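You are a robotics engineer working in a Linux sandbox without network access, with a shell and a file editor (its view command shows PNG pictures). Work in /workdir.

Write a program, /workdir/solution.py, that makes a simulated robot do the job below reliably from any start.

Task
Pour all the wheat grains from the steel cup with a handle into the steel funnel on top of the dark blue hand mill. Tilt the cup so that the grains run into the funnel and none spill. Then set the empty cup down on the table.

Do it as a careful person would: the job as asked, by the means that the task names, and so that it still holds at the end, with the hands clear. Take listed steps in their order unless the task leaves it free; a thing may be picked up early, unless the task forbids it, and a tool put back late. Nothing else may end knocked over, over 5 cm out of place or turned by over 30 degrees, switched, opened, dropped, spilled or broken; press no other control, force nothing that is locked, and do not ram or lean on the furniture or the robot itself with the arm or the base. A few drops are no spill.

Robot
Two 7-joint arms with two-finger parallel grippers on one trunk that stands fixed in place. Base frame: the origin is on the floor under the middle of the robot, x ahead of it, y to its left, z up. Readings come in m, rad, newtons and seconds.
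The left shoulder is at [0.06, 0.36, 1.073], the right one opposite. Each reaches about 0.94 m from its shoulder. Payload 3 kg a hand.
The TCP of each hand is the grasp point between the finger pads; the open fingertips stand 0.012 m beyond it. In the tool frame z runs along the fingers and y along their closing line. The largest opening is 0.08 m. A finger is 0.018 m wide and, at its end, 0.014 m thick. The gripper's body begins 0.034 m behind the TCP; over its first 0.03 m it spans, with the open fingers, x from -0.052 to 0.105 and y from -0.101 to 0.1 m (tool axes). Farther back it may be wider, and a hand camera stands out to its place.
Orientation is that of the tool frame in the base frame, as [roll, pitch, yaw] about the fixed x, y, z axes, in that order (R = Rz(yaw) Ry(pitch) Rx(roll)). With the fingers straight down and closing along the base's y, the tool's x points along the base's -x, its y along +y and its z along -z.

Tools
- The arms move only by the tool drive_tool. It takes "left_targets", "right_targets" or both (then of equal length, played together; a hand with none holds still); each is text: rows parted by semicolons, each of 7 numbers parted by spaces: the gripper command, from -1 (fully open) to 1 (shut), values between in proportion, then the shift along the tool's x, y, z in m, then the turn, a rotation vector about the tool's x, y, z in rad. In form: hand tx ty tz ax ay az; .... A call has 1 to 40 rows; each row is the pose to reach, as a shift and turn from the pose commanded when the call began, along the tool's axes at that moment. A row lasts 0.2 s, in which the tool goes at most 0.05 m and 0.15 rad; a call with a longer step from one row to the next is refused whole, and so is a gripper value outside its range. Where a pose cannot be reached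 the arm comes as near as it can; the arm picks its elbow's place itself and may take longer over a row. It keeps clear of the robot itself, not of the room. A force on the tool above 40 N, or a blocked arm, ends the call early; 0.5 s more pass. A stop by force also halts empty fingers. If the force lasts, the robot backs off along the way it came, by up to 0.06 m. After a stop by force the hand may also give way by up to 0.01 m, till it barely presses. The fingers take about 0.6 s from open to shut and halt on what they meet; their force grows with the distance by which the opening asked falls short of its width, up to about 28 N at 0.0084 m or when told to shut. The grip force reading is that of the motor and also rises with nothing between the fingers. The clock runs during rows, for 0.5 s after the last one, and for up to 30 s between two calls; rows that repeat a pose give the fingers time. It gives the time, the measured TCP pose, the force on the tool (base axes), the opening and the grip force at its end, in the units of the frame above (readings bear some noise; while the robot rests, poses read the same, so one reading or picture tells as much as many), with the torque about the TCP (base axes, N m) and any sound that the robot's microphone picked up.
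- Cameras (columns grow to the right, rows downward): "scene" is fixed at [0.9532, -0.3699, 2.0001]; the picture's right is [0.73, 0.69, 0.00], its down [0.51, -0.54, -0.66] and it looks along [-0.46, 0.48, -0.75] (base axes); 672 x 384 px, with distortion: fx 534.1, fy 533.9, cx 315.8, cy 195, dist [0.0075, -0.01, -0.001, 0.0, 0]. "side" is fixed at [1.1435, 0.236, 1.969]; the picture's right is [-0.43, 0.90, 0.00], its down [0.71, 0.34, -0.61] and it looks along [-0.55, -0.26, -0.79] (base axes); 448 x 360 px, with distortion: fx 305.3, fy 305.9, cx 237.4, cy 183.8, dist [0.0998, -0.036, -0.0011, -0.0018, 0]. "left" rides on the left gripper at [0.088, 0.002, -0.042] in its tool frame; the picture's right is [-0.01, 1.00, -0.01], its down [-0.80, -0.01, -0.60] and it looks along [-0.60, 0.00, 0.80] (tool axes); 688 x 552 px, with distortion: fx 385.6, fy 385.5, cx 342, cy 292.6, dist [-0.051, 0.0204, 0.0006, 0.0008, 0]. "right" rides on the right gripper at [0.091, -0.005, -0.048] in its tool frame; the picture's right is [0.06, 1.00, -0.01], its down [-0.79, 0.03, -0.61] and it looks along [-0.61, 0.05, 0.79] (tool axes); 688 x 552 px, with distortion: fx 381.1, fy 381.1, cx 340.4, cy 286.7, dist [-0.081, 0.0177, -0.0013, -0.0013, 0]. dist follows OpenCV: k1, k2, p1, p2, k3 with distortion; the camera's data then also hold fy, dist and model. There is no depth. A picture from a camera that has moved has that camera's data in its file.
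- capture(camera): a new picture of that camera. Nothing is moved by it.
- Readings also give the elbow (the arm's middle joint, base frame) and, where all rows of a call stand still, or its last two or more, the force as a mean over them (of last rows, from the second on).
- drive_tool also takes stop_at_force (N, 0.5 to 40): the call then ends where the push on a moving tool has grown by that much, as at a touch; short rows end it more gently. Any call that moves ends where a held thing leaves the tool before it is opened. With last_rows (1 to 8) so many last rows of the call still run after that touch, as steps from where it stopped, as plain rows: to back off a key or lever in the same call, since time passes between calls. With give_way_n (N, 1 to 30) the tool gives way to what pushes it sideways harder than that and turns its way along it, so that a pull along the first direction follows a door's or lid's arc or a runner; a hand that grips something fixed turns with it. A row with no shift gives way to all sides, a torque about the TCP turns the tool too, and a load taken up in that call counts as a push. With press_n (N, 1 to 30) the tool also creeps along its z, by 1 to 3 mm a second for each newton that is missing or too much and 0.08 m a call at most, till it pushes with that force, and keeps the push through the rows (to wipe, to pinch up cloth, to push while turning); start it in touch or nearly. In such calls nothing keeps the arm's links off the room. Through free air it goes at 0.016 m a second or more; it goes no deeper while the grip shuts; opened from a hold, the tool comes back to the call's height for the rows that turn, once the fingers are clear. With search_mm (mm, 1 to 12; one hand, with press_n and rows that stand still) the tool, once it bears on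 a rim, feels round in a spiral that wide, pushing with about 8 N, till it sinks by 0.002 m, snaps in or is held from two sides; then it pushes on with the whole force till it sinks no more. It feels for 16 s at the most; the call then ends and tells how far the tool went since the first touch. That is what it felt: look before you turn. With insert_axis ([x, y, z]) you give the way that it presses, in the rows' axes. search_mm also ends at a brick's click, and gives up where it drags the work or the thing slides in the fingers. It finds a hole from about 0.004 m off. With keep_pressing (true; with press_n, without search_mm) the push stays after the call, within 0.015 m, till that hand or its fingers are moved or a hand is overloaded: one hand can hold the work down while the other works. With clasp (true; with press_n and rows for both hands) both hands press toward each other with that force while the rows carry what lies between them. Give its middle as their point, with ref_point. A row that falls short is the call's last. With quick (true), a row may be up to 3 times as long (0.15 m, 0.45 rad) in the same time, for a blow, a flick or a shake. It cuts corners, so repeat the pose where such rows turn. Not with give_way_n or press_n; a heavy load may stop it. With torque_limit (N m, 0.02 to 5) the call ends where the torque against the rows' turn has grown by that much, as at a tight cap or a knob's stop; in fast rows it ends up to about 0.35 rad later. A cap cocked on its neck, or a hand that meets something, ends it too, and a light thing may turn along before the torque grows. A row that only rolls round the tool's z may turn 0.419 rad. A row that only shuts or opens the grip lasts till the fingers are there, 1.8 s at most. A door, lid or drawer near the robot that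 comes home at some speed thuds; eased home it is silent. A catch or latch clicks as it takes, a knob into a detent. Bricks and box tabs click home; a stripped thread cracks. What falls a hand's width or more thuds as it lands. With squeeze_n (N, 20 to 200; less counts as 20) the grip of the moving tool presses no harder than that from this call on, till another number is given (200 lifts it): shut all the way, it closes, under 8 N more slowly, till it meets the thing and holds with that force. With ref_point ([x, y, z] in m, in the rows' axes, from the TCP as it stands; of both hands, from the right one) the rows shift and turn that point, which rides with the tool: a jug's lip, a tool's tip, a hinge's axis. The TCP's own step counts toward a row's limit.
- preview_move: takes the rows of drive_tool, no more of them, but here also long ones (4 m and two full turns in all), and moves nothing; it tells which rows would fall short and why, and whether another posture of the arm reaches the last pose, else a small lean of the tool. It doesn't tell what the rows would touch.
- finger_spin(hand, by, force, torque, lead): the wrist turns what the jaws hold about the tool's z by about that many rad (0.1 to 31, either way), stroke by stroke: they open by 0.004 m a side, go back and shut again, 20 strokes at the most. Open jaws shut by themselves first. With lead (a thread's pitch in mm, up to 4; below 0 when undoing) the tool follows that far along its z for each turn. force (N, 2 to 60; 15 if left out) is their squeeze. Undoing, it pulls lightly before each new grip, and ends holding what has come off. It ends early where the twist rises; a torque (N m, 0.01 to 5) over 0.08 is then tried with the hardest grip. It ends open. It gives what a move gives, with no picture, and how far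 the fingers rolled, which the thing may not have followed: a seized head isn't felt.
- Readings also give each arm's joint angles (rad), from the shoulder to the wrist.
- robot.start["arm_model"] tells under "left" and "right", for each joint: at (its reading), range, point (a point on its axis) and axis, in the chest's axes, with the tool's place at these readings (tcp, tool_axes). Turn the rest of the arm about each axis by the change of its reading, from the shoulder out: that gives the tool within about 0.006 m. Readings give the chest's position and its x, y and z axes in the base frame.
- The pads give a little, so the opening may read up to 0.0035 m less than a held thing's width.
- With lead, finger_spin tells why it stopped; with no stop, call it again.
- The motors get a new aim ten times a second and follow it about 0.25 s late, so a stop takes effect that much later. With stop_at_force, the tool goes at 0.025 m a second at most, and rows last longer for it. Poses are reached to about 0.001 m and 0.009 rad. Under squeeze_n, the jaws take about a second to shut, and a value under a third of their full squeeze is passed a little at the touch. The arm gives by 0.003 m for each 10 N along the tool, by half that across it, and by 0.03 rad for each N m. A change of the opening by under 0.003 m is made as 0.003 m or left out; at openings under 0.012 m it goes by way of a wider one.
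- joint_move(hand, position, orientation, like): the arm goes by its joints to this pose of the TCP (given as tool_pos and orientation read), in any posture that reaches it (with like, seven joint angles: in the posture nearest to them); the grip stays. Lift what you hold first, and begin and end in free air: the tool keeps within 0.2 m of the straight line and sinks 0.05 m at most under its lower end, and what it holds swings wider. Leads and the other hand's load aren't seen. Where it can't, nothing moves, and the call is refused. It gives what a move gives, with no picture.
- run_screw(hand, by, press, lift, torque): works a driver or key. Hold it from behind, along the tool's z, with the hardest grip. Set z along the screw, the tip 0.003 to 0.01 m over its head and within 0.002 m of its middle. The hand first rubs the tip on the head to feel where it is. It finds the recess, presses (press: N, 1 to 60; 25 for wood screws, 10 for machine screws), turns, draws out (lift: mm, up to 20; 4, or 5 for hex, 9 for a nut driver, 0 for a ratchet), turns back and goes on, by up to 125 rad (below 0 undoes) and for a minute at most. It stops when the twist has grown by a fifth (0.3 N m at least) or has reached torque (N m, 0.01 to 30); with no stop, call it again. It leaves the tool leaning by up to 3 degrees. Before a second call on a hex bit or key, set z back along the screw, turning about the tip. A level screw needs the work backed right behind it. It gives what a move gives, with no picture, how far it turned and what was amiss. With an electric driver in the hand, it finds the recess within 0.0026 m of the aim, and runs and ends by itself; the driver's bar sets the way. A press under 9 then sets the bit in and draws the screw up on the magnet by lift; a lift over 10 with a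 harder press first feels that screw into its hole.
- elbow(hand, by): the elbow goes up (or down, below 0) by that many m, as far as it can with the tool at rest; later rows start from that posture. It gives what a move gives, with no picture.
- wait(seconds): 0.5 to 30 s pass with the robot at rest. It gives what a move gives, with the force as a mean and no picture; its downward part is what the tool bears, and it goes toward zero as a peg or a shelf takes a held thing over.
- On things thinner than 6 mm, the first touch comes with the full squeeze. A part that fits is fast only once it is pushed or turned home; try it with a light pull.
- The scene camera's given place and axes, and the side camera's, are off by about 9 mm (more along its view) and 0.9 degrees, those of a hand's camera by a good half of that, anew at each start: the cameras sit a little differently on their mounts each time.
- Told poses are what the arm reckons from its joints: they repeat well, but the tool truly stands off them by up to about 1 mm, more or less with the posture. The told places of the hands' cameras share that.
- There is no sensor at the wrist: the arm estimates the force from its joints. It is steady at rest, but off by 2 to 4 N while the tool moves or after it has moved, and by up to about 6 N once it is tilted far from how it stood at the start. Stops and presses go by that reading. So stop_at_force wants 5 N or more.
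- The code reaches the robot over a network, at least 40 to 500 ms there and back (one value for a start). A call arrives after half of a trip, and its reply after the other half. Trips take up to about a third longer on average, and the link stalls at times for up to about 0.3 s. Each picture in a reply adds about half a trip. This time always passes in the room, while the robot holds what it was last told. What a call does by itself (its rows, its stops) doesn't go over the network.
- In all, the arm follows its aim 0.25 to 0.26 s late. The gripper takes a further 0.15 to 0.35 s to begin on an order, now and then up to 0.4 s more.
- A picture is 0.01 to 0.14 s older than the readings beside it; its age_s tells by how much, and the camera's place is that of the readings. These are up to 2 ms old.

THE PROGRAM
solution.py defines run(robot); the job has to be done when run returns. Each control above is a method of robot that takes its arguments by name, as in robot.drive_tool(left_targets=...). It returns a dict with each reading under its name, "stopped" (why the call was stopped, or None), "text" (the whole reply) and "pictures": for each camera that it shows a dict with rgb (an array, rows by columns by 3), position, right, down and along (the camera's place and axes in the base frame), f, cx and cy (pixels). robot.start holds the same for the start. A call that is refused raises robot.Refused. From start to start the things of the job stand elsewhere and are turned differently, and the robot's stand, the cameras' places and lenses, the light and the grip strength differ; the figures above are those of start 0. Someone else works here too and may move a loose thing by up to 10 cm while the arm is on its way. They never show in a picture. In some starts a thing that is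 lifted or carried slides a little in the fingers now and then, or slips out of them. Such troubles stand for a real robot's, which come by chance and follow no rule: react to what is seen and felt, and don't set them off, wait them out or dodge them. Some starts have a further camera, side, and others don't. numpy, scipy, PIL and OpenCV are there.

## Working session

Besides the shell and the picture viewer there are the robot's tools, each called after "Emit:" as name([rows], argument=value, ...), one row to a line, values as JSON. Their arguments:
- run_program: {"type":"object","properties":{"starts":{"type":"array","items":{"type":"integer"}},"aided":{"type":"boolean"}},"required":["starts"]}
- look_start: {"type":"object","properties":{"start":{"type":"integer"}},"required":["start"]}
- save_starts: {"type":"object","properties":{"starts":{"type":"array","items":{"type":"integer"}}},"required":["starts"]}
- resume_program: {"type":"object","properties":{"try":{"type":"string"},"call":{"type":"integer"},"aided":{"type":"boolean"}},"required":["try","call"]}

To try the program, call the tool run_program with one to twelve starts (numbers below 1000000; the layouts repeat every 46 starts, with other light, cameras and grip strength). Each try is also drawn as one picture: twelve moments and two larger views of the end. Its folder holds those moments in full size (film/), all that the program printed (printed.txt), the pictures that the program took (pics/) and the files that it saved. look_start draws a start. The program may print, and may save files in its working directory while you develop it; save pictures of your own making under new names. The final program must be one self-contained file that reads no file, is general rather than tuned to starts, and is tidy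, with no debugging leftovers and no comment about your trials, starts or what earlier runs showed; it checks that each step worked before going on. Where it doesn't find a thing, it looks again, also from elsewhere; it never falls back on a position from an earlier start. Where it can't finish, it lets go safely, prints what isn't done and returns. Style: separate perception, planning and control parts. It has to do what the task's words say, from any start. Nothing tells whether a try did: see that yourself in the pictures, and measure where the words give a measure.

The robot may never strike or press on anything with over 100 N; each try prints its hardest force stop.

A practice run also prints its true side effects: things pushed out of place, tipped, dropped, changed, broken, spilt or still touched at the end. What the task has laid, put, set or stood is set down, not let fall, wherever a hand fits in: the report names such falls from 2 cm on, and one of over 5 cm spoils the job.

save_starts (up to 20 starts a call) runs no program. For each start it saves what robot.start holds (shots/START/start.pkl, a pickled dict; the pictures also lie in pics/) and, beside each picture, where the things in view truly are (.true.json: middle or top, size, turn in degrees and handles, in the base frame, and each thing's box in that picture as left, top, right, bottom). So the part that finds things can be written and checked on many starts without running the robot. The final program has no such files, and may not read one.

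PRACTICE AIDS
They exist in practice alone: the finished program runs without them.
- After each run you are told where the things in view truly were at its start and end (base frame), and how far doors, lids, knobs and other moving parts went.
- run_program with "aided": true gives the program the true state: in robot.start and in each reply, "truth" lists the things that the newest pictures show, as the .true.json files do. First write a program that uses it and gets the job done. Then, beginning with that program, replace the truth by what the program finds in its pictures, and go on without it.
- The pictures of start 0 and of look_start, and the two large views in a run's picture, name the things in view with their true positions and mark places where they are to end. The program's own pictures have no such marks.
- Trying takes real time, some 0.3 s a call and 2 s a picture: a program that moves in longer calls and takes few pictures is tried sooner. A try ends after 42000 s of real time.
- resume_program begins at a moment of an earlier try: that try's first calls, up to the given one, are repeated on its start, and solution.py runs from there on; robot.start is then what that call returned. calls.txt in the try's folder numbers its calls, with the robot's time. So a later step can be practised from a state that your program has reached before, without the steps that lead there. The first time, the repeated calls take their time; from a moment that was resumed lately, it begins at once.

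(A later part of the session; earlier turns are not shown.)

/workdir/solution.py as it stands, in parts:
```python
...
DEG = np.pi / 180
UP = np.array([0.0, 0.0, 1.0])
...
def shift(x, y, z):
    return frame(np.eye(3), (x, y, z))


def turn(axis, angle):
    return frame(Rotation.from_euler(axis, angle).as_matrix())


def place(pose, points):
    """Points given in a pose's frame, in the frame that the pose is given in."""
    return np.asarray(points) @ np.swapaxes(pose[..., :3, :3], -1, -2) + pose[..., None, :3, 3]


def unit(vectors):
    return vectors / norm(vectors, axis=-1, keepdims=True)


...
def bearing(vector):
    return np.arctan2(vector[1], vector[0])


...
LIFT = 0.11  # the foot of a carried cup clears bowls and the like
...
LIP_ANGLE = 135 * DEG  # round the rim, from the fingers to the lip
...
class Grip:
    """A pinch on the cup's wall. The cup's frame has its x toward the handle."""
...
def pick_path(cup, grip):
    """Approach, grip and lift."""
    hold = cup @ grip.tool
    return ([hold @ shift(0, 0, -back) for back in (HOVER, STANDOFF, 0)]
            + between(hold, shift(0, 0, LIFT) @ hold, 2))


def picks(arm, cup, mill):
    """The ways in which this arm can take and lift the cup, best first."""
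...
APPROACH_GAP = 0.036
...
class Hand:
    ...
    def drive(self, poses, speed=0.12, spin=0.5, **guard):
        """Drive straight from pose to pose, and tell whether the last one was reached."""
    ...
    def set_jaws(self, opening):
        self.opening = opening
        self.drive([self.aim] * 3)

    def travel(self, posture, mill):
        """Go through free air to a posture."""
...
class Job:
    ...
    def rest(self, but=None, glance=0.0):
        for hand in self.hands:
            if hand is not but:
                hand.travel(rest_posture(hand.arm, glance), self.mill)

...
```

```bash
cd /workdir && for s in 1 16 24 27; do echo == $s; grep RES runs/005_start$s/printed.txt | cut -c5-110 | awk '{print}' | head -60; done | head -190
```

```text
== 1
(0.062, -0.013, 50) shut 8.4 [10. -0. 48.] 0 -145.0 0.899 0.012 28.9 None
(0.062, -0.013, 50) (0, 0, 0.03) 9.8 [10. -0. 47.] 0 -145.0 0.929 0.012 29.0 None
(0.062, -0.013, 50) (0, 0, 0.1) 11.0 [11.  0. 47.] 0 -145.0 0.999 0.012 28.5 None
(0.062, -0.013, 50) (0, 0, 0.3) 13.2 [11.  0. 48.] 0 -145.0 1.2 0.012 28.7 None
(0.062, -0.013, 50) (-0.1, 0.1, 0.3) 15.0 [11.  0. 47.] 0 -145.0 1.199 0.012 28.9 None
(0.062, -0.013, 50) (0, 0, 0.3) 16.8 [10.  0. 47.] 0 -145.0 1.199 0.012 28.5 None
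(0.062, -0.013, 50) (0, 0, 0.04) 19.6 [10. -0. 47.] 0 -145.0 0.939 0.012 29.1 None
(0.062, -0.013, 50) wait 30.1 [10.  0. 47.] 0 -145.0 0.939 0.012 29.1 None
(0.062, -0.013, 50) down 34.1 [10. -0. 48.] 0 -145.0 0.899 0.012 29.1 stopped in row 16 (left hand): the f
(0.073, -0.018, 45) shut 41.2 [17.  1. 52.] 0 -145.0 0.899 0.0118 29.2 None
(0.073, -0.018, 45) (0, 0, 0.03) 42.5 [18.  1. 52.] 0 -145.0 0.929 0.0118 29.3 None
(0.073, -0.018, 45) (0, 0, 0.1) 43.8 [-87.  17.  92.] 39 -154.0 0.897 0.0 19.8 stopped in row 3 (left hand
(0.056, -0.012, 85) shut 51.6 [30. -0. 34.] 0 -126.0 0.899 0.0115 29.0 None
(0.056, -0.012, 85) (0, 0, 0.03) 53.0 [30.  0. 34.] 0 -126.0 0.929 0.0115 29.4 None
(0.056, -0.012, 85) (0, 0, 0.1) 54.2 [31.  0. 33.] 0 -126.0 0.999 0.0115 28.9 None
(0.056, -0.012, 85) (0, 0, 0.3) 56.4 [30. -0. 34.] 0 -126.0 1.198 0.0115 28.7 None
(0.056, -0.012, 85) (-0.1, 0.1, 0.3) 59.0 [30.  0. 34.] 0 -126.0 1.199 0.0115 29.5 None
(0.056, -0.012, 85) (0, 0, 0.3) 60.8 [30. -0. 34.] 0 -126.0 1.199 0.0115 29.1 None
(0.056, -0.012, 85) (0, 0, 0.04) 64.3 [30. -0. 33.] 0 -126.0 0.939 0.0115 29.3 None
(0.056, -0.012, 85) wait 74.9 [30. -0. 34.] 0 -126.0 0.939 0.0115 29.5 None
(0.056, -0.012, 85) down 78.8 [30.  0. 34.] 0 -126.0 0.899 0.0115 28.8 stopped in row 16 (left hand): the 
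(0.076, -0.016, 50) shut 86.5 [22.  0. 55.] 0 -126.0 0.899 0.0118 29.3 None
(0.076, -0.016, 50) (0, 0, 0.03) 87.9 [22.  1. 54.] 0 -126.0 0.929 0.0118 28.4 None
(0.076, -0.016, 50) (0, 0, 0.1) 89.1 [23.  0. 54.] 0 -126.0 0.999 0.0118 28.8 None
(0.076, -0.016, 50) (0, 0, 0.3) 91.3 [23.  0. 54.] 0 -126.0 1.2 0.0118 28.7 None
(0.076, -0.016, 50) (-0.1, 0.1, 0.3) 93.1 [23.  0. 53.] 0 -126.0 1.199 0.0118 29.0 None
(0.076, -0.016, 50) (0, 0, 0.3) 94.9 [22.  1. 54.] 0 -126.0 1.2 0.0118 29.3 None
(0.076, -0.016, 50) (0, 0, 0.04) 97.7 [22.  0. 54.] 0 -126.0 0.939 0.0118 28.9 None
(0.076, -0.016, 50) wait 108.2 [23. -0. 54.] 0 -126.0 0.939 0.0118 29.4 None
(0.076, -0.016, 50) down 112.2 [22. -1. 55.] 0 -126.0 0.899 0.0118 29.2 stopped in row 16 (left hand): the
(0.07, -0.02, 50) shut 118.8 [21.  1. 46.] 0 -126.0 0.899 0.012 28.8 None
(0.07, -0.02, 50) (0, 0, 0.03) 120.4 [21. -0. 46.] 0 -126.0 0.93 0.012 29.0 None
(0.07, -0.02, 50) (0, 0, 0.1) 121.5 [22.  0. 46.] 0 -126.0 1.0 0.012 29.1 None
(0.07, -0.02, 50) (0, 0, 0.3) 123.7 [22.  1. 45.] 0 -126.0 1.2 0.012 28.9 None
(0.07, -0.02, 50) (-0.1, 0.1, 0.3) 126.3 [21. -0. 46.] 0 -126.0 1.2 0.012 28.8 None
(0.07, -0.02, 50) (0, 0, 0.3) 128.8 [21.  0. 46.] 0 -126.0 1.2 0.012 29.0 None
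(0.07, -0.02, 50) (0, 0, 0.04) 131.6 [21.  0. 46.] 0 -126.0 0.94 0.012 29.0 None
(0.07, -0.02, 50) wait 142.2 [20.  0. 46.] 0 -126.0 0.94 0.012 29.5 None
(0.07, -0.02, 50) down 146.2 [21.  0. 46.] 0 -126.0 0.899 0.012 28.9 stopped in row 16 (left hand): the fo
(0.062, -0.013, 50) shut 153.6 [11.  1. 47.] 0 -126.0 0.899 0.012 28.9 None
(0.062, -0.013, 50) (0, 0, 0.03) 154.9 [11. -0. 47.] 0 -126.0 0.928 0.012 28.9 None
(0.062, -0.013, 50) (0, 0, 0.1) 156.1 [11.  0. 48.] 0 -126.0 0.999 0.012 28.8 None
(0.062, -0.013, 50) (0, 0, 0.3) 158.3 [11.  0. 47.] 0 -126.0 1.199 0.012 29.5 None
(0.062, -0.013, 50) (-0.1, 0.1, 0.3) 160.1 [11.  0. 47.] 0 -126.0 1.198 0.012 28.5 None
(0.062, -0.013, 50) (0, 0, 0.3) 161.9 [10.  0. 47.] 0 -126.0 1.199 0.012 29.5 None
(0.062, -0.013, 50) (0, 0, 0.04) 164.8 [11. -0. 47.] 0 -126.0 0.939 0.012 29.2 None
(0.062, -0.013, 50) wait 175.4 [11. -0. 47.] 0 -126.0 0.939 0.012 29.3 None
(0.062, -0.013, 50) down 179.4 [11. -1. 48.] 0 -126.0 0.899 0.012 28.7 stopped in row 16 (left hand): the 
(0.081, -0.035, 50) shut 186.0 [39.  0. 42.] 0 -126.0 0.899 0.0118 29.2 None
(0.081, -0.035, 50) (0, 0, 0.03) 187.4 [37. -0. 44.] 4 -126.0 0.926 0.0118 29.2 None
(0.081, -0.035, 50) (0, 0, 0.1) 188.6 [37.  0. 44.] 4 -126.0 0.996 0.0118 28.8 None
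(0.081, -0.035, 50) (0, 0, 0.3) 190.7 [37. -0. 45.] 4 -126.0 1.196 0.0118 28.9 None
(0.081, -0.035, 50) (-0.1, 0.1, 0.3) 192.5 [37.  1. 45.] 4 -126.0 1.196 0.0118 28.6 None
(0.081, -0.035, 50) (0, 0, 0.3) 194.3 [37.  0. 44.] 4 -126.0 1.196 0.0118 29.0 None
(0.081, -0.035, 50) (0, 0, 0.04) 197.1 [35.  0. 46.] 6 -126.0 0.934 0.0118 28.6 None
(0.081, -0.035, 50) wait 207.7 [36. -0. 47.] 6 -126.0 0.934 0.0118 29.1 None
(0.081, -0.035, 50) down 211.6 [40. -0. 43.] 0 -126.0 0.899 0.0118 29.3 stopped in row 16 (left hand): the
== 16
(0.062, -0.013, 50) shut 8.0 [10. -1. 48.] 0 -97.0 0.895 0.0117 38.0 None
(0.062, -0.013, 50) (0, 0, 0.03) 9.5 [10. -1. 48.] 0 -97.0 0.925 0.0117 37.9 None
(0.062, -0.013, 50) (0, 0, 0.1) 10.9 [10. -1. 48.] 0 -97.0 0.995 0.0117 38.5 None
(0.062, -0.013, 50) (0, 0, 0.3) 13.3 [11.  0. 48.] 0 -97.0 1.195 0.0117 38.4 None
(0.062, -0.013, 50) (-0.1, 0.1, 0.3) 15.3 [10. -0. 47.] 0 -97.0 1.195 0.0117 37.8 None
(0.062, -0.013, 50) (0, 0, 0.3) 17.5 [10.  0. 48.] 0 -97.0 1.194 0.0117 37.8 None
(0.062, -0.013, 50) (0, 0, 0.04) 20.5 [10. -0. 48.] 0 -97.0 0.934 0.0117 38.1 None
(0.062, -0.013, 50) wait 31.3 [10.  0. 48.] 0 -97.0 0.935 0.0117 37.7 None
(0.062, -0.013, 50) down 35.5 [10. -0. 48.] 0 -97.0 0.895 0.0117 37.9 stopped in row 16 (left hand): the f
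(0.073, -0.018, 45) shut 43.8 [17.  0. 53.] 0 -97.0 0.895 0.0117 37.9 None
(0.073, -0.018, 45) (0, 0, 0.03) 45.4 [17. -1. 52.] 0 -97.0 0.925 0.0117 38.0 None
(0.073, -0.018, 45) (0, 0, 0.1) 46.8 [17. -0. 52.] 0 -97.0 0.994 0.0117 38.1 None
(0.073, -0.018, 45) (0, 0, 0.3) 49.2 [14. -0. 53.] 4 -97.0 1.192 0.0117 38.0 None
(0.073, -0.018, 45) (-0.1, 0.1, 0.3) 51.2 [14.  0. 53.] 4 -97.0 1.191 0.0117 37.8 None
(0.073, -0.018, 45) (0, 0, 0.3) 53.3 [ 7.  0. 55.] 11 -97.0 1.185 0.0117 37.9 None
(0.073, -0.018, 45) (0, 0, 0.04) 56.4 [ 4.  0. 56.] 14 -97.0 0.923 0.0117 37.9 None
(0.073, -0.018, 45) wait 67.3 [ 4.  0. 56.] 14 -97.0 0.923 0.0117 38.1 None
(0.073, -0.018, 45) down 69.8 [ 4. -0. 55.] 13 -97.0 0.906 0.0117 37.8 stopped in row 9 (left hand): the f
(0.056, -0.012, 85) shut 79.1 [29. -0. 34.] 0 -95.0 0.895 0.0114 38.3 None
(0.056, -0.012, 85) (0, 0, 0.03) 80.7 [29. -1. 34.] 0 -95.0 0.925 0.0114 37.9 None
(0.056, -0.012, 85) (0, 0, 0.1) 82.1 [30. -0. 34.] 0 -95.0 0.995 0.0114 37.8 None
(0.056, -0.012, 85) (0, 0, 0.3) 84.5 [30.  0. 34.] 0 -95.0 1.195 0.0114 38.1 None
(0.056, -0.012, 85) (-0.1, 0.1, 0.3) 86.5 [27. -0. 35.] 4 -95.0 1.192 0.0114 37.9 None
(0.056, -0.012, 85) (0, 0, 0.3) 89.2 [27. -1. 36.] 4 -95.0 1.193 0.0114 37.6 None
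(0.056, -0.012, 85) (0, 0, 0.04) 93.0 [25. -1. 38.] 7 -95.0 0.931 0.0114 38.8 None
(0.056, -0.012, 85) wait 103.8 [25. -1. 38.] 7 -95.0 0.931 0.0114 38.7 None
(0.056, -0.012, 85) down 107.3 [28. -1. 35.] 3 -95.0 0.901 0.0114 38.2 stopped in row 14 (left hand): the 
(0.076, -0.016, 50) shut 118.2 [23. -0. 55.] 0 -95.0 0.895 0.0117 38.2 None
(0.076, -0.016, 50) (0, 0, 0.03) 119.9 [23. -0. 55.] 0 -95.0 0.925 0.0117 37.6 None
(0.076, -0.016, 50) (0, 0, 0.1) 121.4 [19. -1. 56.] 4 -95.0 0.991 0.0117 38.5 None
(0.076, -0.016, 50) (0, 0, 0.3) 123.8 [20.  0. 57.] 4 -95.0 1.191 0.0117 38.2 None
(0.076, -0.016, 50) (-0.1, 0.1, 0.3) 125.9 [20. -0. 57.] 4 -95.0 1.191 0.0117 37.9 None
(0.076, -0.016, 50) (0, 0, 0.3) 127.9 [19. -0. 57.] 4 -95.0 1.191 0.0117 37.9 None
(0.076, -0.016, 50) (0, 0, 0.04) 131.0 [19.  0. 57.] 4 -95.0 0.931 0.0117 37.8 None
(0.076, -0.016, 50) wait 141.8 [19.  0. 57.] 4 -95.0 0.931 0.0117 38.4 None
(0.076, -0.016, 50) down 145.9 [23. -1. 55.] 0 -95.0 0.895 0.0117 38.1 stopped in row 16 (left hand): the 
(0.07, -0.02, 50) shut 154.0 [21.  0. 47.] 0 -95.0 0.895 0.012 37.9 None
(0.07, -0.02, 50) (0, 0, 0.03) 155.7 [-1.  0. 68.] 0 -93.0 0.895 0.0 26.5 stopped in row 4 (left hand): th
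(0.062, -0.013, 50) shut 164.3 [10. -0. 48.] 0 -93.0 0.895 0.0117 37.7 None
(0.062, -0.013, 50) (0, 0, 0.03) 166.0 [11. -1. 48.] 0 -93.0 0.925 0.0117 37.9 None
(0.062, -0.013, 50) (0, 0, 0.1) 167.3 [-57.  -5. 117.] 1 -91.0 0.895 0.0 29.5 stopped in row 3 (left hand)
(0.081, -0.035, 50) shut 175.9 [39.  0. 44.] 0 -90.0 0.895 0.0117 38.4 None
(0.081, -0.035, 50) (0, 0, 0.03) 177.5 [40. -1. 43.] 0 -90.0 0.925 0.0117 37.6 None
(0.081, -0.035, 50) (0, 0, 0.1) 178.8 [-63.  18.  91.] 41 -102.0 0.892 0.0 26.5 stopped in row 3 (left han
== 24
(0.062, -0.013, 50) shut 8.2 [10.  0. 48.] 0 -138.0 0.901 0.0118 27.7 None
(0.062, -0.013, 50) (0, 0, 0.03) 9.6 [10.  0. 47.] 0 -138.0 0.931 0.0118 27.6 None
(0.062, -0.013, 50) (0, 0, 0.1) 10.8 [10.  0. 48.] 0 -138.0 1.0 0.0118 27.1 None
(0.062, -0.013, 50) (0, 0, 0.3) 13.0 [10.  0. 48.] 0 -138.0 1.201 0.0118 27.2 None
(0.062, -0.013, 50) (-0.1, 0.1, 0.3) 14.9 [10.  0. 48.] 0 -138.0 1.2 0.0118 26.9 None
(0.062, -0.013, 50) (0, 0, 0.3) 16.7 [10.  0. 47.] 0 -138.0 1.202 0.0118 26.9 None
(0.062, -0.013, 50) (0, 0, 0.04) 19.5 [11. -0. 48.] 0 -138.0 0.941 0.0118 27.6 None
(0.062, -0.013, 50) wait 30.1 [10. -0. 48.] 0 -138.0 0.941 0.0118 27.2 None
(0.062, -0.013, 50) down 34.0 [11.  0. 48.] 0 -138.0 0.901 0.0118 27.0 stopped in row 16 (left hand): the 
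(0.073, -0.018, 45) shut 40.9 [18.  0. 53.] 0 -139.0 0.901 0.0118 26.8 None
(0.073, -0.018, 45) (0, 0, 0.03) 42.4 [-6. -0. 72.] 0 -138.0 0.901 0.0 20.0 stopped in row 4 (left hand): 
(0.056, -0.012, 85) shut 50.2 [30. -0. 34.] 0 -138.0 0.901 0.0115 26.9 None
(0.056, -0.012, 85) (0, 0, 0.03) 51.5 [30. -0. 34.] 0 -138.0 0.931 0.0115 27.0 None
(0.056, -0.012, 85) (0, 0, 0.1) 52.7 [31. -0. 34.] 0 -138.0 1.001 0.0115 26.7 None
(0.056, -0.012, 85) (0, 0, 0.3) 54.9 [30. -0. 33.] 0 -138.0 1.201 0.0115 27.4 None
(0.056, -0.012, 85) (-0.1, 0.1, 0.3) 57.4 [31. -0. 34.] 0 -138.0 1.201 0.0115 27.5 None
(0.056, -0.012, 85) (0, 0, 0.3) 60.1 [31.  1. 34.] 0 -138.0 1.201 0.0115 26.8 None
(0.056, -0.012, 85) (0, 0, 0.04) 62.9 [28.  0. 37.] 5 -138.0 0.937 0.0115 27.3 None
(0.056, -0.012, 85) wait 73.5 [28.  0. 37.] 5 -138.0 0.938 0.0115 26.8 None
(0.056, -0.012, 85) down 77.3 [31. -0. 35.] 0 -138.0 0.901 0.0115 26.8 stopped in row 16 (left hand): the 
(0.076, -0.016, 50) shut 85.8 [23.  0. 54.] 0 -138.0 0.901 0.0118 27.1 None
(0.076, -0.016, 50) (0, 0, 0.03) 87.2 [23. -0. 54.] 0 -138.0 0.931 0.0118 27.2 None
(0.076, -0.016, 50) (0, 0, 0.1) 88.4 [-85.  12.  96.] 37 -145.0 0.899 0.0 19.4 stopped in row 3 (left hand
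(0.07, -0.02, 50) shut 95.0 [38.  2. 64.] 19 -135.0 0.901 0.0 21.1 None
(0.07, -0.02, 50) (0, 0, 0.03) 96.4 [32. -2. 98.] 0 -135.0 0.901 0.0 21.4 None
(0.07, -0.02, 50) (0, 0, 0.1) 97.5 [-13.  -2. 152.] 0 -135.0 0.901 0.0 21.3 None
(0.07, -0.02, 50) (0, 0, 0.3) 99.4 [-93.   6. 227.] 0 -135.0 0.901 0.0099 0.1 stopped in row 7 (left hand)
(0.062, -0.013, 50) shut 107.7 [10. -0. 48.] 0 -135.0 0.901 0.0118 27.1 None
(0.062, -0.013, 50) (0, 0, 0.03) 109.1 [10.  0. 48.] 0 -135.0 0.93 0.0118 27.2 None
(0.062, -0.013, 50) (0, 0, 0.1) 111.0 [10.  0. 48.] 0 -135.0 1.001 0.0118 26.8 None
(0.062, -0.013, 50) (0, 0, 0.3) 114.0 [10.  1. 49.] 0 -135.0 1.201 0.0118 27.1 None
(0.062, -0.013, 50) (-0.1, 0.1, 0.3) 115.8 [10.  0. 48.] 0 -135.0 1.201 0.0118 26.6 None
(0.062, -0.013, 50) (0, 0, 0.3) 117.5 [ 7.  0. 49.] 3 -135.0 1.198 0.0118 27.0 None
(0.062, -0.013, 50) (0, 0, 0.04) 120.3 [ 8. -1. 49.] 3 -135.0 0.939 0.0118 27.5 None
(0.062, -0.013, 50) wait 130.9 [ 7.  0. 49.] 3 -135.0 0.938 0.0118 26.9 None
(0.062, -0.013, 50) down 134.5 [ 8. -1. 49.] 2 -135.0 0.903 0.0118 27.3 stopped in row 15 (left hand): the
(0.081, -0.035, 50) shut 141.2 [39.  0. 43.] 0 -135.0 0.901 0.0115 27.1 None
(0.081, -0.035, 50) (0, 0, 0.03) 142.6 [39.  0. 43.] 0 -135.0 0.931 0.0115 27.7 None
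(0.081, -0.035, 50) (0, 0, 0.1) 143.9 [39.  0. 43.] 0 -135.0 1.001 0.0115 26.6 None
(0.081, -0.035, 50) (0, 0, 0.3) 146.1 [39.  1. 43.] 0 -135.0 1.201 0.0115 27.2 None
(0.081, -0.035, 50) (-0.1, 0.1, 0.3) 147.8 [39.  0. 43.] 0 -135.0 1.201 0.0115 26.6 None
(0.081, -0.035, 50) (0, 0, 0.3) 149.6 [39. -0. 43.] 0 -135.0 1.201 0.0118 27.0 None
(0.081, -0.035, 50) (0, 0, 0.04) 152.4 [38.  1. 45.] 2 -135.0 0.939 0.0115 27.0 None
(0.081, -0.035, 50) wait 163.0 [38. -0. 45.] 3 -135.0 0.939 0.0118 27.3 None
(0.081, -0.035, 50) down 166.9 [38.  0. 44.] 0 -135.0 0.901 0.0115 27.8 stopped in row 16 (left hand): the
== 27
(0.062, -0.013, 50) shut 6.7 [10. -0. 48.] 0 104.0 0.905 0.0117 28.8 None
(0.062, -0.013, 50) (0, 0, 0.03) 8.2 [-19.   1.  62.] 0 103.0 0.905 0.0 20.4 stopped in row 4 (left hand):
(0.073, -0.018, 45) shut 15.0 [17.  0. 53.] 0 103.0 0.905 0.0118 28.8 None
(0.073, -0.018, 45) (0, 0, 0.03) 16.4 [18. -0. 53.] 0 103.0 0.935 0.0118 28.6 None
(0.073, -0.018, 45) (0, 0, 0.1) 17.7 [-100.   19.   81.] 45 87.0 0.902 0.0 22.5 stopped in row 3 (left han
(0.056, -0.012, 85) shut 26.2 [28.  0. 53.] 85 64.0 0.89 0.0 22.7 None
(0.056, -0.012, 85) (0, 0, 0.03) 27.6 [25.  0. 83.] 85 64.0 0.89 0.0 23.0 None
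(0.056, -0.012, 85) (0, 0, 0.1) 28.8 [ 19.  -1. 152.] 85 64.0 0.89 0.0 22.8 None
(0.056, -0.012, 85) (0, 0, 0.3) 31.0 [  1.  -1. 351.] 85 64.0 0.89 0.0 22.6 None
(0.056, -0.012, 85) (-0.1, 0.1, 0.3) 32.8 [  47. -134.  355.] 85 64.0 0.89 0.0 22.3 None
(0.056, -0.012, 85) (0, 0, 0.3) 34.6 [  1.  -1. 352.] 85 64.0 0.89 0.0 22.9 None
(0.056, -0.012, 85) (0, 0, 0.04) 37.4 [24.  0. 92.] 85 64.0 0.89 0.0 22.6 None
(0.056, -0.012, 85) wait 48.0 [24.  0. 93.] 85 64.0 0.89 0.0 22.6 None
(0.056, -0.012, 85) down 51.8 [29.  0. 48.] 85 64.0 0.89 0.0 22.7 None
(0.076, -0.016, 50) shut 59.6 [11.  0. 69.] 85 64.0 0.89 0.0 22.7 None
(0.076, -0.016, 50) (0, 0, 0.03) 61.0 [-8.  0. 92.] 85 64.0 0.89 0.0 22.8 None
(0.076, -0.016, 50) (0, 0, 0.1) 62.2 [-53.  -1. 146.] 85 64.0 0.89 0.0 22.5 None
(0.076, -0.016, 50) (0, 0, 0.3) 64.4 [-181.   -1.  300.] 85 64.0 0.89 0.0 22.6 None
(0.076, -0.016, 50) (-0.1, 0.1, 0.3) 66.2 [-148. -134.  328.] 85 64.0 0.89 0.0 22.3 None
(0.076, -0.016, 50) (0, 0, 0.3) 68.8 [-182.   -1.  299.] 85 64.0 0.89 0.0 22.5 None
(0.076, -0.016, 50) (0, 0, 0.04) 72.3 [-15.  -0. 100.] 85 64.0 0.89 0.0 22.7 None
(0.076, -0.016, 50) wait 82.9 [-15.  -1. 100.] 85 64.0 0.89 0.0 22.6 None
(0.076, -0.016, 50) down 86.7 [14. -0. 65.] 85 64.0 0.89 0.0 22.4 None
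(0.07, -0.02, 50) shut 93.4 [ 9.  1. 62.] 85 64.0 0.89 0.0 21.8 None
(0.07, -0.02, 50) (0, 0, 0.03) 94.8 [-11.   0.  85.] 85 64.0 0.89 0.0 21.4 None
(0.07, -0.02, 50) (0, 0, 0.1) 96.0 [-55.   0. 139.] 85 64.0 0.89 0.0 21.6 None
(0.07, -0.02, 50) (0, 0, 0.3) 98.2 [-184.   -1.  292.] 85 64.0 0.89 0.0 21.5 None
(0.07, -0.02, 50) (-0.1, 0.1, 0.3) 100.0 [-149. -133.  321.] 85 64.0 0.89 0.0 21.7 None
(0.07, -0.02, 50) (0, 0, 0.3) 101.8 [-184.   -1.  292.] 85 64.0 0.89 0.0 21.6 None
(0.07, -0.02, 50) (0, 0, 0.04) 104.6 [-18.  -0.  92.] 85 64.0 0.89 0.0 21.5 None
(0.07, -0.02, 50) wait 115.2 [-17.   0.  92.] 85 64.0 0.89 0.0 21.5 None
(0.07, -0.02, 50) down 119.0 [12.  0. 58.] 85 64.0 0.89 0.0 21.5 None
(0.062, -0.013, 50) shut 125.9 [-2.  0. 62.] 85 64.0 0.89 0.0 22.9 None
(0.062, -0.013, 50) (0, 0, 0.03) 127.3 [-21.   0.  85.] 85 64.0 0.89 0.0 23.2 None
(0.062, -0.013, 50) (0, 0, 0.1) 128.5 [-66.  -1. 138.] 85 64.0 0.89 0.0 22.4 None
(0.062, -0.013, 50) (0, 0, 0.3) 130.7 [-194.    0.  293.] 85 64.0 0.89 0.0 22.1 None
(0.062, -0.013, 50) (-0.1, 0.1, 0.3) 132.5 [-160. -133.  322.] 85 64.0 0.89 0.0 22.4 None
(0.062, -0.013, 50) (0, 0, 0.3) 134.3 [-194.   -1.  292.] 85 64.0 0.89 0.0 22.8 None
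(0.062, -0.013, 50) (0, 0, 0.04) 137.1 [-28.   0.  93.] 85 64.0 0.89 0.0 22.2 None
(0.062, -0.013, 50) wait 147.7 [-28.   0.  93.] 85 64.0 0.89 0.0 22.6 None
```

```bash
cd /workdir && grep -E 'in_hand|PLAN|drive' runs/009_start2/log.txt | cut -c1-140 | sed 's/q \[[^]]*\]//' 
```

```text
  17.7 PLAN right ease 0.75 cost 0.09 side -1 pitch 50 ang 195 spot None
  26.3 drive r [ 0.319 -0.45   1.453]   gap 0.0357 F [-1. -1.  0.] 
  30.6 drive r [0.487 0.194 1.065]   gap 0.0357 F [-1. -2. -1.] 
  33.0 drive r [0.563 0.21  0.974]   gap 0.0357 F [-2. -2.  0.] 
  36.8 drive r [0.608 0.216 0.927]   gap 0.0357 F [-1. -2. -0.] 
  38.3 drive r [0.608 0.216 0.927]   gap 0.0059 F [-1. -2.  1.] 
  38.3 SEE 8 cup_in_hand tilt 0.9 true 0 rot [-0.8 -0.8  0. ] pos [-35.2 -13.4  -9.1]
  41.1 drive r [0.608 0.216 1.037]   gap 0.0059 F [-0. -2. -2.] 
  41.1 SEE 9 cup_in_hand tilt 0.3 true 0 rot [0.3 0.7 0. ] pos [-35.3 -13.2  -9.7]
  46.8 drive r [ 0.522 -0.109  1.311]   gap 0.0059 F [-1.  0. -2.] 
  46.8 SEE 10 cup_in_hand tilt 0.4 true 1 rot [ 0.2 -0.4 -0. ] pos [-35.2 -13.   -9.1]
  50.6 drive r [ 0.605 -0.143  1.336]   gap 0.0059 F [-0. -1. -2.] 
  50.6 SEE 11 cup_in_hand tilt 35.3 true 35 rot [-0.1 -0.2  0. ] pos [-35.2 -13.   -9.1]
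  54.5 drive r [ 0.7   -0.172  1.328]   gap 0.0059 F [-1. -2. -2.] 
  54.5 SEE 12 cup_in_hand tilt 65.0 true 65 rot [0.3 0.3 0. ] pos [-35.3 -12.4 -10.1]
  59.7 drive r [ 0.701 -0.172  1.305]   gap 0.0053 F [-0. -2. -1.] 
  59.7 SEE 13 cup_in_hand tilt 92.7 true 93 rot [0.2 3.1 0. ] pos [-35.2 -12.1 -10.8]
  65.3 drive r [ 0.664 -0.178  1.325]   gap 0.0053 F [-1. -2. -2.] 
  67.8 SEE 14 cup_in_hand tilt 124.6 true 125 rot [-1.  -0.4  0. ] pos [-34.9 -12.6  -9.1]
  76.6 drive r [ 0.535 -0.113  1.317]   gap 0.0042 F [-1. -1. -1.] 
  77.7 drive r [ 0.522 -0.11   1.312]   gap 0.0042 F [-1. -2. -1.] 
  77.7 SEE 15 cup_in_hand tilt 2.4 true 2 rot [1.9 2.2 0. ] pos [-35.1 -11.7  -9.1]
  83.3 drive r [0.606 0.214 1.037]   gap 0.0032 F [-2. -2. -2.] 
  83.3 SEE 16 cup_in_hand tilt 2.8 true 1 rot [-1.4  2.6 -0. ] pos [-33.  -12.   -9.4]
  87.5 drive r [0.606 0.212 0.957]   gap 0.0032 F [-2. -2. -2.] 
  87.5 SEE 17 cup_in_hand tilt 0.2 true 2 rot [-0.   0.2 -0. ] pos [-32.8 -12.2  -9.7]
  91.2 drive r [0.607 0.212 0.929]   gap 0.0032 F [-2. -2.  0.] {'stopped': "stopped in row 15 
  92.8 drive r [0.606 0.211 0.929]   gap 0.0364 F [-2. -3. -1.] 
  94.6 drive r [0.584 0.208 0.962]   gap 0.0364 F [-1. -2. -0.] 
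  96.7 drive r [0.504 0.191 1.088]   gap 0.0364 F [-1. -2. -1.] 
```

```bash
cd /workdir && cp solution.py dev/solution_009.py && cat > dev/x_grip.py <<'EOF'

def _cup(r):
    t=[t for t in r['truth'] if 'wheat' in t['name']][0]; y=t['yaw']*DEG; c=np.array(t['centre'])
    return shift(c[0]-0.0235*np.cos(y),c[1]-0.0235*np.sin(y),t['foot_top_z'][1])@turn('z',y),t
def run(robot):
    np.set_printoptions(precision=1,suppress=True)
    out=open('res.txt','w')
    s=robot.start; h=[t for t in s['truth'] if 'hopper' in t['name']][0]
    mill=shift(*h['centre'][:2],h['foot_top_z'][1])@turn('z',h['yaw']*DEG)
    job=Job(robot); job.mill=mill; job.rest()
    cup,t=_cup(s); home=cup
    hand=min(job.hands,key=lambda h:norm(h.arm.shoulder-cup[:3,3]))
    def tr(): return _cup(robot.capture(camera=hand.name))
    def G(angle,side,pitch,depth,lean,back):
        wall = turn("z", angle) @ shift(0.038, -side*back, 0) @ turn("y", lean*DEG) @ shift(0, 0, -depth)
        return Grip(wall @ turn("z", -side * np.pi / 2) @ turn("y", -np.pi / 2 - pitch*DEG), side)
    hand.set_jaws(APPROACH_GAP)
    configs=[(50,0.011,5,0.003),(60,0.016,5,0.003),(70,0.021,5,0.002),(85,0.027,5,0.0)]
    rng=np.random.default_rng(1)
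    for n in range(20):
        cfg=configs[n%4]
        globals()['grips']=lambda: [(G(-side*d*DEG,side,*cfg),0) for d in np.arange(90,255,15)+rng.uniform(0,15) for side in (1,-1)]
        ps=picks(hand.arm,cup,mill)
        if not ps: print(cfg,'no pick',file=out); continue
        pick=max(ps,key=lambda p:p.ease-0.1*norm(p.ready-hand.joints))
        hover,standoff,pinch,_,raised=pick_path(cup,pick.grip)
        if np.abs(pick.ready-hand.joints).max()>1.0: hand.travel(pick.ready,mill)
        hand.drive([standoff]); cup,t=tr(); hover,standoff,pinch,_,raised=pick_path(cup,pick.grip)
        ok=hand.drive([standoff,pinch],stop_at_force=6); short=norm(hand.pose[:3,3]-pinch[:3,3])
        ref=place(inv(hand.pose),[t['centre']])[0]; R0=hand.pose[:3,:3].copy()
        W=(cup@turn('z',bearing(pick.grip.tool[:3,3])))[:3,:3]
        line=[]
        def st():
            c,t=tr(); d=W.T@R0@(place(inv(hand.pose),[t['centre']])[0]-ref)*1000
            line.append('g%.1f t%d %s'%(hand.gap*1000,t['tilt'],d.round())); return c,t
        hand.set_jaws(0); st()
        held=hand.drive([raised],speed=0.06); st()
        if held:
            lip=turn('z',bearing(pick.grip.tool[:3,3])+pick.grip.side*LIP_ANGLE)
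            up=shift(0,0,LIFT+0.08)@cup
            tl=up@lip@turn('y',45*DEG)@inv(lip)@pick.grip.tool
            aw=shift(*(0.12*unit((hand.arm.shoulder-cup[:3,3])*[1,1,0])+0.1*UP))@raised
            hand.drive([aw,up@pick.grip.tool]); hand.drive([tl]); hand.drive([raised]); c,t=st()
            home2=shift(*home[:3,3]-cup[:3,3])
            hand.drive([home2@shift(0,0,0.04)@pinch]); hand.drive([home2@shift(0,0,-0.005)@pinch],stop_at_force=6)
        hand.set_jaws(APPROACH_GAP); hand.drive([hand.aim@shift(0,0,-0.08)])
        c2,t=tr()
        print(cfg[:2],'side',pick.grip.side,'ang %d'%(round(-pick.grip.side*bearing(pick.grip.tool[:3,3])/DEG)%360),'' if ok else 'TOUCH %.1f'%(short*1000),'' if held else 'LOST',' | '.join(line),'end tilt',t['tilt'],'moved %.0f'%(1000*norm(c2[:2,3]-cup[:2,3])),file=out,flush=True)
        cup=c2
        if t['tilt']>20: break
EOF
cat src/[a-d]_*.py dev/x_grip.py > solution.py && python3 -m py_compile solution.py
```

```text
(no output)
```

Emit:
run_program(starts=[1,16,24,27,2], aided=true)

```text
start 1: the program ran to its end; ended at 50 s after 33 calls; force stops 0; side effects: wheat cup tipped; picture: runs/010_start1/film.png
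truly, at the start (base frame, m): cup of wheat middle [0.784, 0.361, 0.899], turned -145.0 degrees; grain mill's hopper middle [0.706, -0.183, 1.175], turned -6.0 degrees
truly, at the end (base frame, m): cup of wheat middle [0.824, 0.277, 0.884], turned 170.0 degrees; grain mill's hopper middle [0.706, -0.183, 1.175], turned -6.0 degrees; yellow bowl middle [0.964, 0.285, 0.892], turned -58.0 degrees; kitchen scale middle [0.589, 0.118, 0.866], turned -133.0 degrees; kitchen scale tare button middle [0.489, 0.136, 0.876], slid to -0.0 (shut 0.0, open 0.002); ball of dough middle [1.145, 0.105, 0.885], turned -2.0 degrees
truly, parts that move: kitchen scale tare button slides from 0 (shut) to 2 (open) mm: -0 at the start, -0 to -0 on the way, -0 at the end; burr screw turns from 0 (shut) to 90 (open) degrees: 0 at the start, 0 to 0 on the way, 0 at the end; grain mill crank turns from 0 (shut) to 360 (open) degrees: 0 at the start, 0 to 0 on the way, 0 at the end

start 16: the program ran to its end; ended at 579 s after 326 calls; force stops 0; side effects: none; picture: runs/010_start16/film.png
truly, at the start (base frame, m): cup of wheat middle [0.597, 0.386, 0.895], turned -97.0 degrees; grain mill's hopper middle [0.643, -0.243, 1.17], turned -4.0 degrees
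truly, at the end (base frame, m): cup of wheat middle [0.584, 0.393, 0.895], turned -133.0 degrees; grain mill's hopper middle [0.643, -0.243, 1.17], turned -4.0 degrees; yellow bowl middle [0.833, 0.184, 0.888], turned 27.0 degrees; kitchen scale middle [0.493, 0.058, 0.861], turned -134.0 degrees; kitchen scale tare button middle [0.393, 0.078, 0.871], slid to -0.0 (shut 0.0, open 0.002)
truly, parts that move: kitchen scale tare button slides from 0 (shut) to 2 (open) mm: -0 at the start, -0 to -0 on the way, -0 at the end; table right north drawer slides from 0 (shut) to 288 (open) mm: 0 at the start, 0 to 0 on the way, 0 at the end

start 24: the program ran to its end; ended at 499 s after 327 calls; force stops 0; side effects: none; picture: runs/010_start24/film.png
truly, at the start (base frame, m): cup of wheat middle [0.694, 0.148, 0.901], turned -138.0 degrees; grain mill's hopper middle [0.686, -0.085, 1.176], turned 1.0 degrees
truly, at the end (base frame, m): cup of wheat middle [0.696, 0.146, 0.901], turned -132.0 degrees; grain mill's hopper middle [0.686, -0.085, 1.176], turned 1.0 degrees; yellow bowl middle [0.833, 0.3, 0.894], turned 53.0 degrees; kitchen scale middle [0.49, 0.149, 0.867], turned -136.0 degrees; grain mill crank middle [0.6, -0.087, 1.026], turned to 0.0 degrees (shut 0.0, open 360.0); burr screw middle [0.799, -0.083, 1.068], turned to 0.0 degrees (shut 0.0, open 90.0); kitchen scale tare button middle [0.391, 0.172, 0.877], slid to -0.0 (shut 0.0, open 0.002); grain mill crank grip middle [0.546, -0.089, 0.928], turned to 0.0 degrees (shut 0.0, open 360.0); table left south drawer middle [0.764, -0.098, 0.731], slid to 0.0 (shut 0.0, open 0.288)
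truly, parts that move: grain mill crank turns from 0 (shut) to 360 (open) degrees: 0 at the start, 0 to 0 on the way, 0 at the end; kitchen scale tare button slides from 0 (shut) to 2 (open) mm: -0 at the start, -0 to -0 on the way, -0 at the end; grain mill crank grip turns from 0 (shut) to 360 (open) degrees: 0 at the start, 0 to 0 on the way, 0 at the end; burr screw turns from 0 (shut) to 90 (open) degrees: 0 at the start, 0 to 0 on the way, 0 at the end; table left south drawer slides from 0 (shut) to 288 (open) mm: 0 at the start, 0 to 0 on the way, 0 at the end

start 27: the program ran to its end; ended at 418 s after 271 calls; force stops 0; side effects: wheat cup tipped; picture: runs/010_start27/film.png
truly, at the start (base frame, m): cup of wheat middle [0.637, 0.286, 0.905], turned 104.0 degrees; grain mill's hopper middle [0.741, -0.16, 1.18], turned 4.0 degrees
truly, at the end (base frame, m): cup of wheat middle [0.664, 0.24, 0.89], turned 46.0 degrees; grain mill's hopper middle [0.741, -0.16, 1.18], turned 4.0 degrees; kitchen scale tare button middle [0.489, 0.241, 0.881], slid to -0.0 (shut 0.0, open 0.002); kitchen scale middle [0.489, 0.139, 0.871], turned 147.0 degrees; grain mill crank middle [0.655, -0.167, 1.03], turned to 0.0 degrees (shut 0.0, open 360.0); grain mill crank grip middle [0.601, -0.171, 0.932], turned to 0.0 degrees (shut 0.0, open 360.0); burr screw middle [0.853, -0.152, 1.072], turned to 0.0 degrees (shut 0.0, open 90.0); yellow bowl middle [1.003, 0.038, 0.898], turned 18.0 degrees
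truly, parts that move: kitchen scale tare button slides from 0 (shut) to 2 (open) mm: -0 at the start, -0 to -0 on the way, -0 at the end; grain mill crank turns from 0 (shut) to 360 (open) degrees: 0 at the start, 0 to 0 on the way, 0 at the end; grain mill crank grip turns from 0 (shut) to 360 (open) degrees: 0 at the start, 0 to 0 on the way, 0 at the end; burr screw turns from 0 (shut) to 90 (open) degrees: 0 at the start, 0 to 0 on the way, 0 at the end; table right north drawer slides from 0 (shut) to 288 (open) mm: 0 at the start, 0 to 0 on the way, 0 at the end

start 2: the program ran to its end; ended at 468 s after 313 calls; force stops 0; side effects: none; picture: runs/010_start2/film.png
truly, at the start (base frame, m): cup of wheat middle [0.619, 0.157, 0.897], turned -86.0 degrees; grain mill's hopper middle [0.67, -0.148, 1.172], turned 1.0 degrees
truly, at the end (base frame, m): cup of wheat middle [0.622, 0.172, 0.897], turned -81.0 degrees; grain mill's hopper middle [0.67, -0.148, 1.172], turned 1.0 degrees; kitchen scale middle [0.437, 0.133, 0.863], turned 172.0 degrees; kitchen scale tare button middle [0.395, 0.226, 0.873], slid to -0.0 (shut 0.0, open 0.002); grain mill crank middle [0.584, -0.15, 1.022], turned to 0.0 degrees (shut 0.0, open 360.0); yellow bowl middle [0.878, 0.049, 0.89], turned -50.0 degrees; grain mill crank grip middle [0.531, -0.151, 0.924], turned to 0.0 degrees (shut 0.0, open 360.0); burr screw middle [0.783, -0.145, 1.064], turned to 0.0 degrees (shut 0.0, open 90.0)
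truly, parts that move: kitchen scale tare button slides from 0 (shut) to 2 (open) mm: -0 at the start, -0 to -0 on the way, -0 at the end; grain mill crank turns from 0 (shut) to 360 (open) degrees: 0 at the start, 0 to 0 on the way, 0 at the end; grain mill crank grip turns from 0 (shut) to 360 (open) degrees: 0 at the start, 0 to 0 on the way, 0 at the end; burr screw turns from 0 (shut) to 90 (open) degrees: 0 at the start, 0 to 0 on the way, 0 at the end
```

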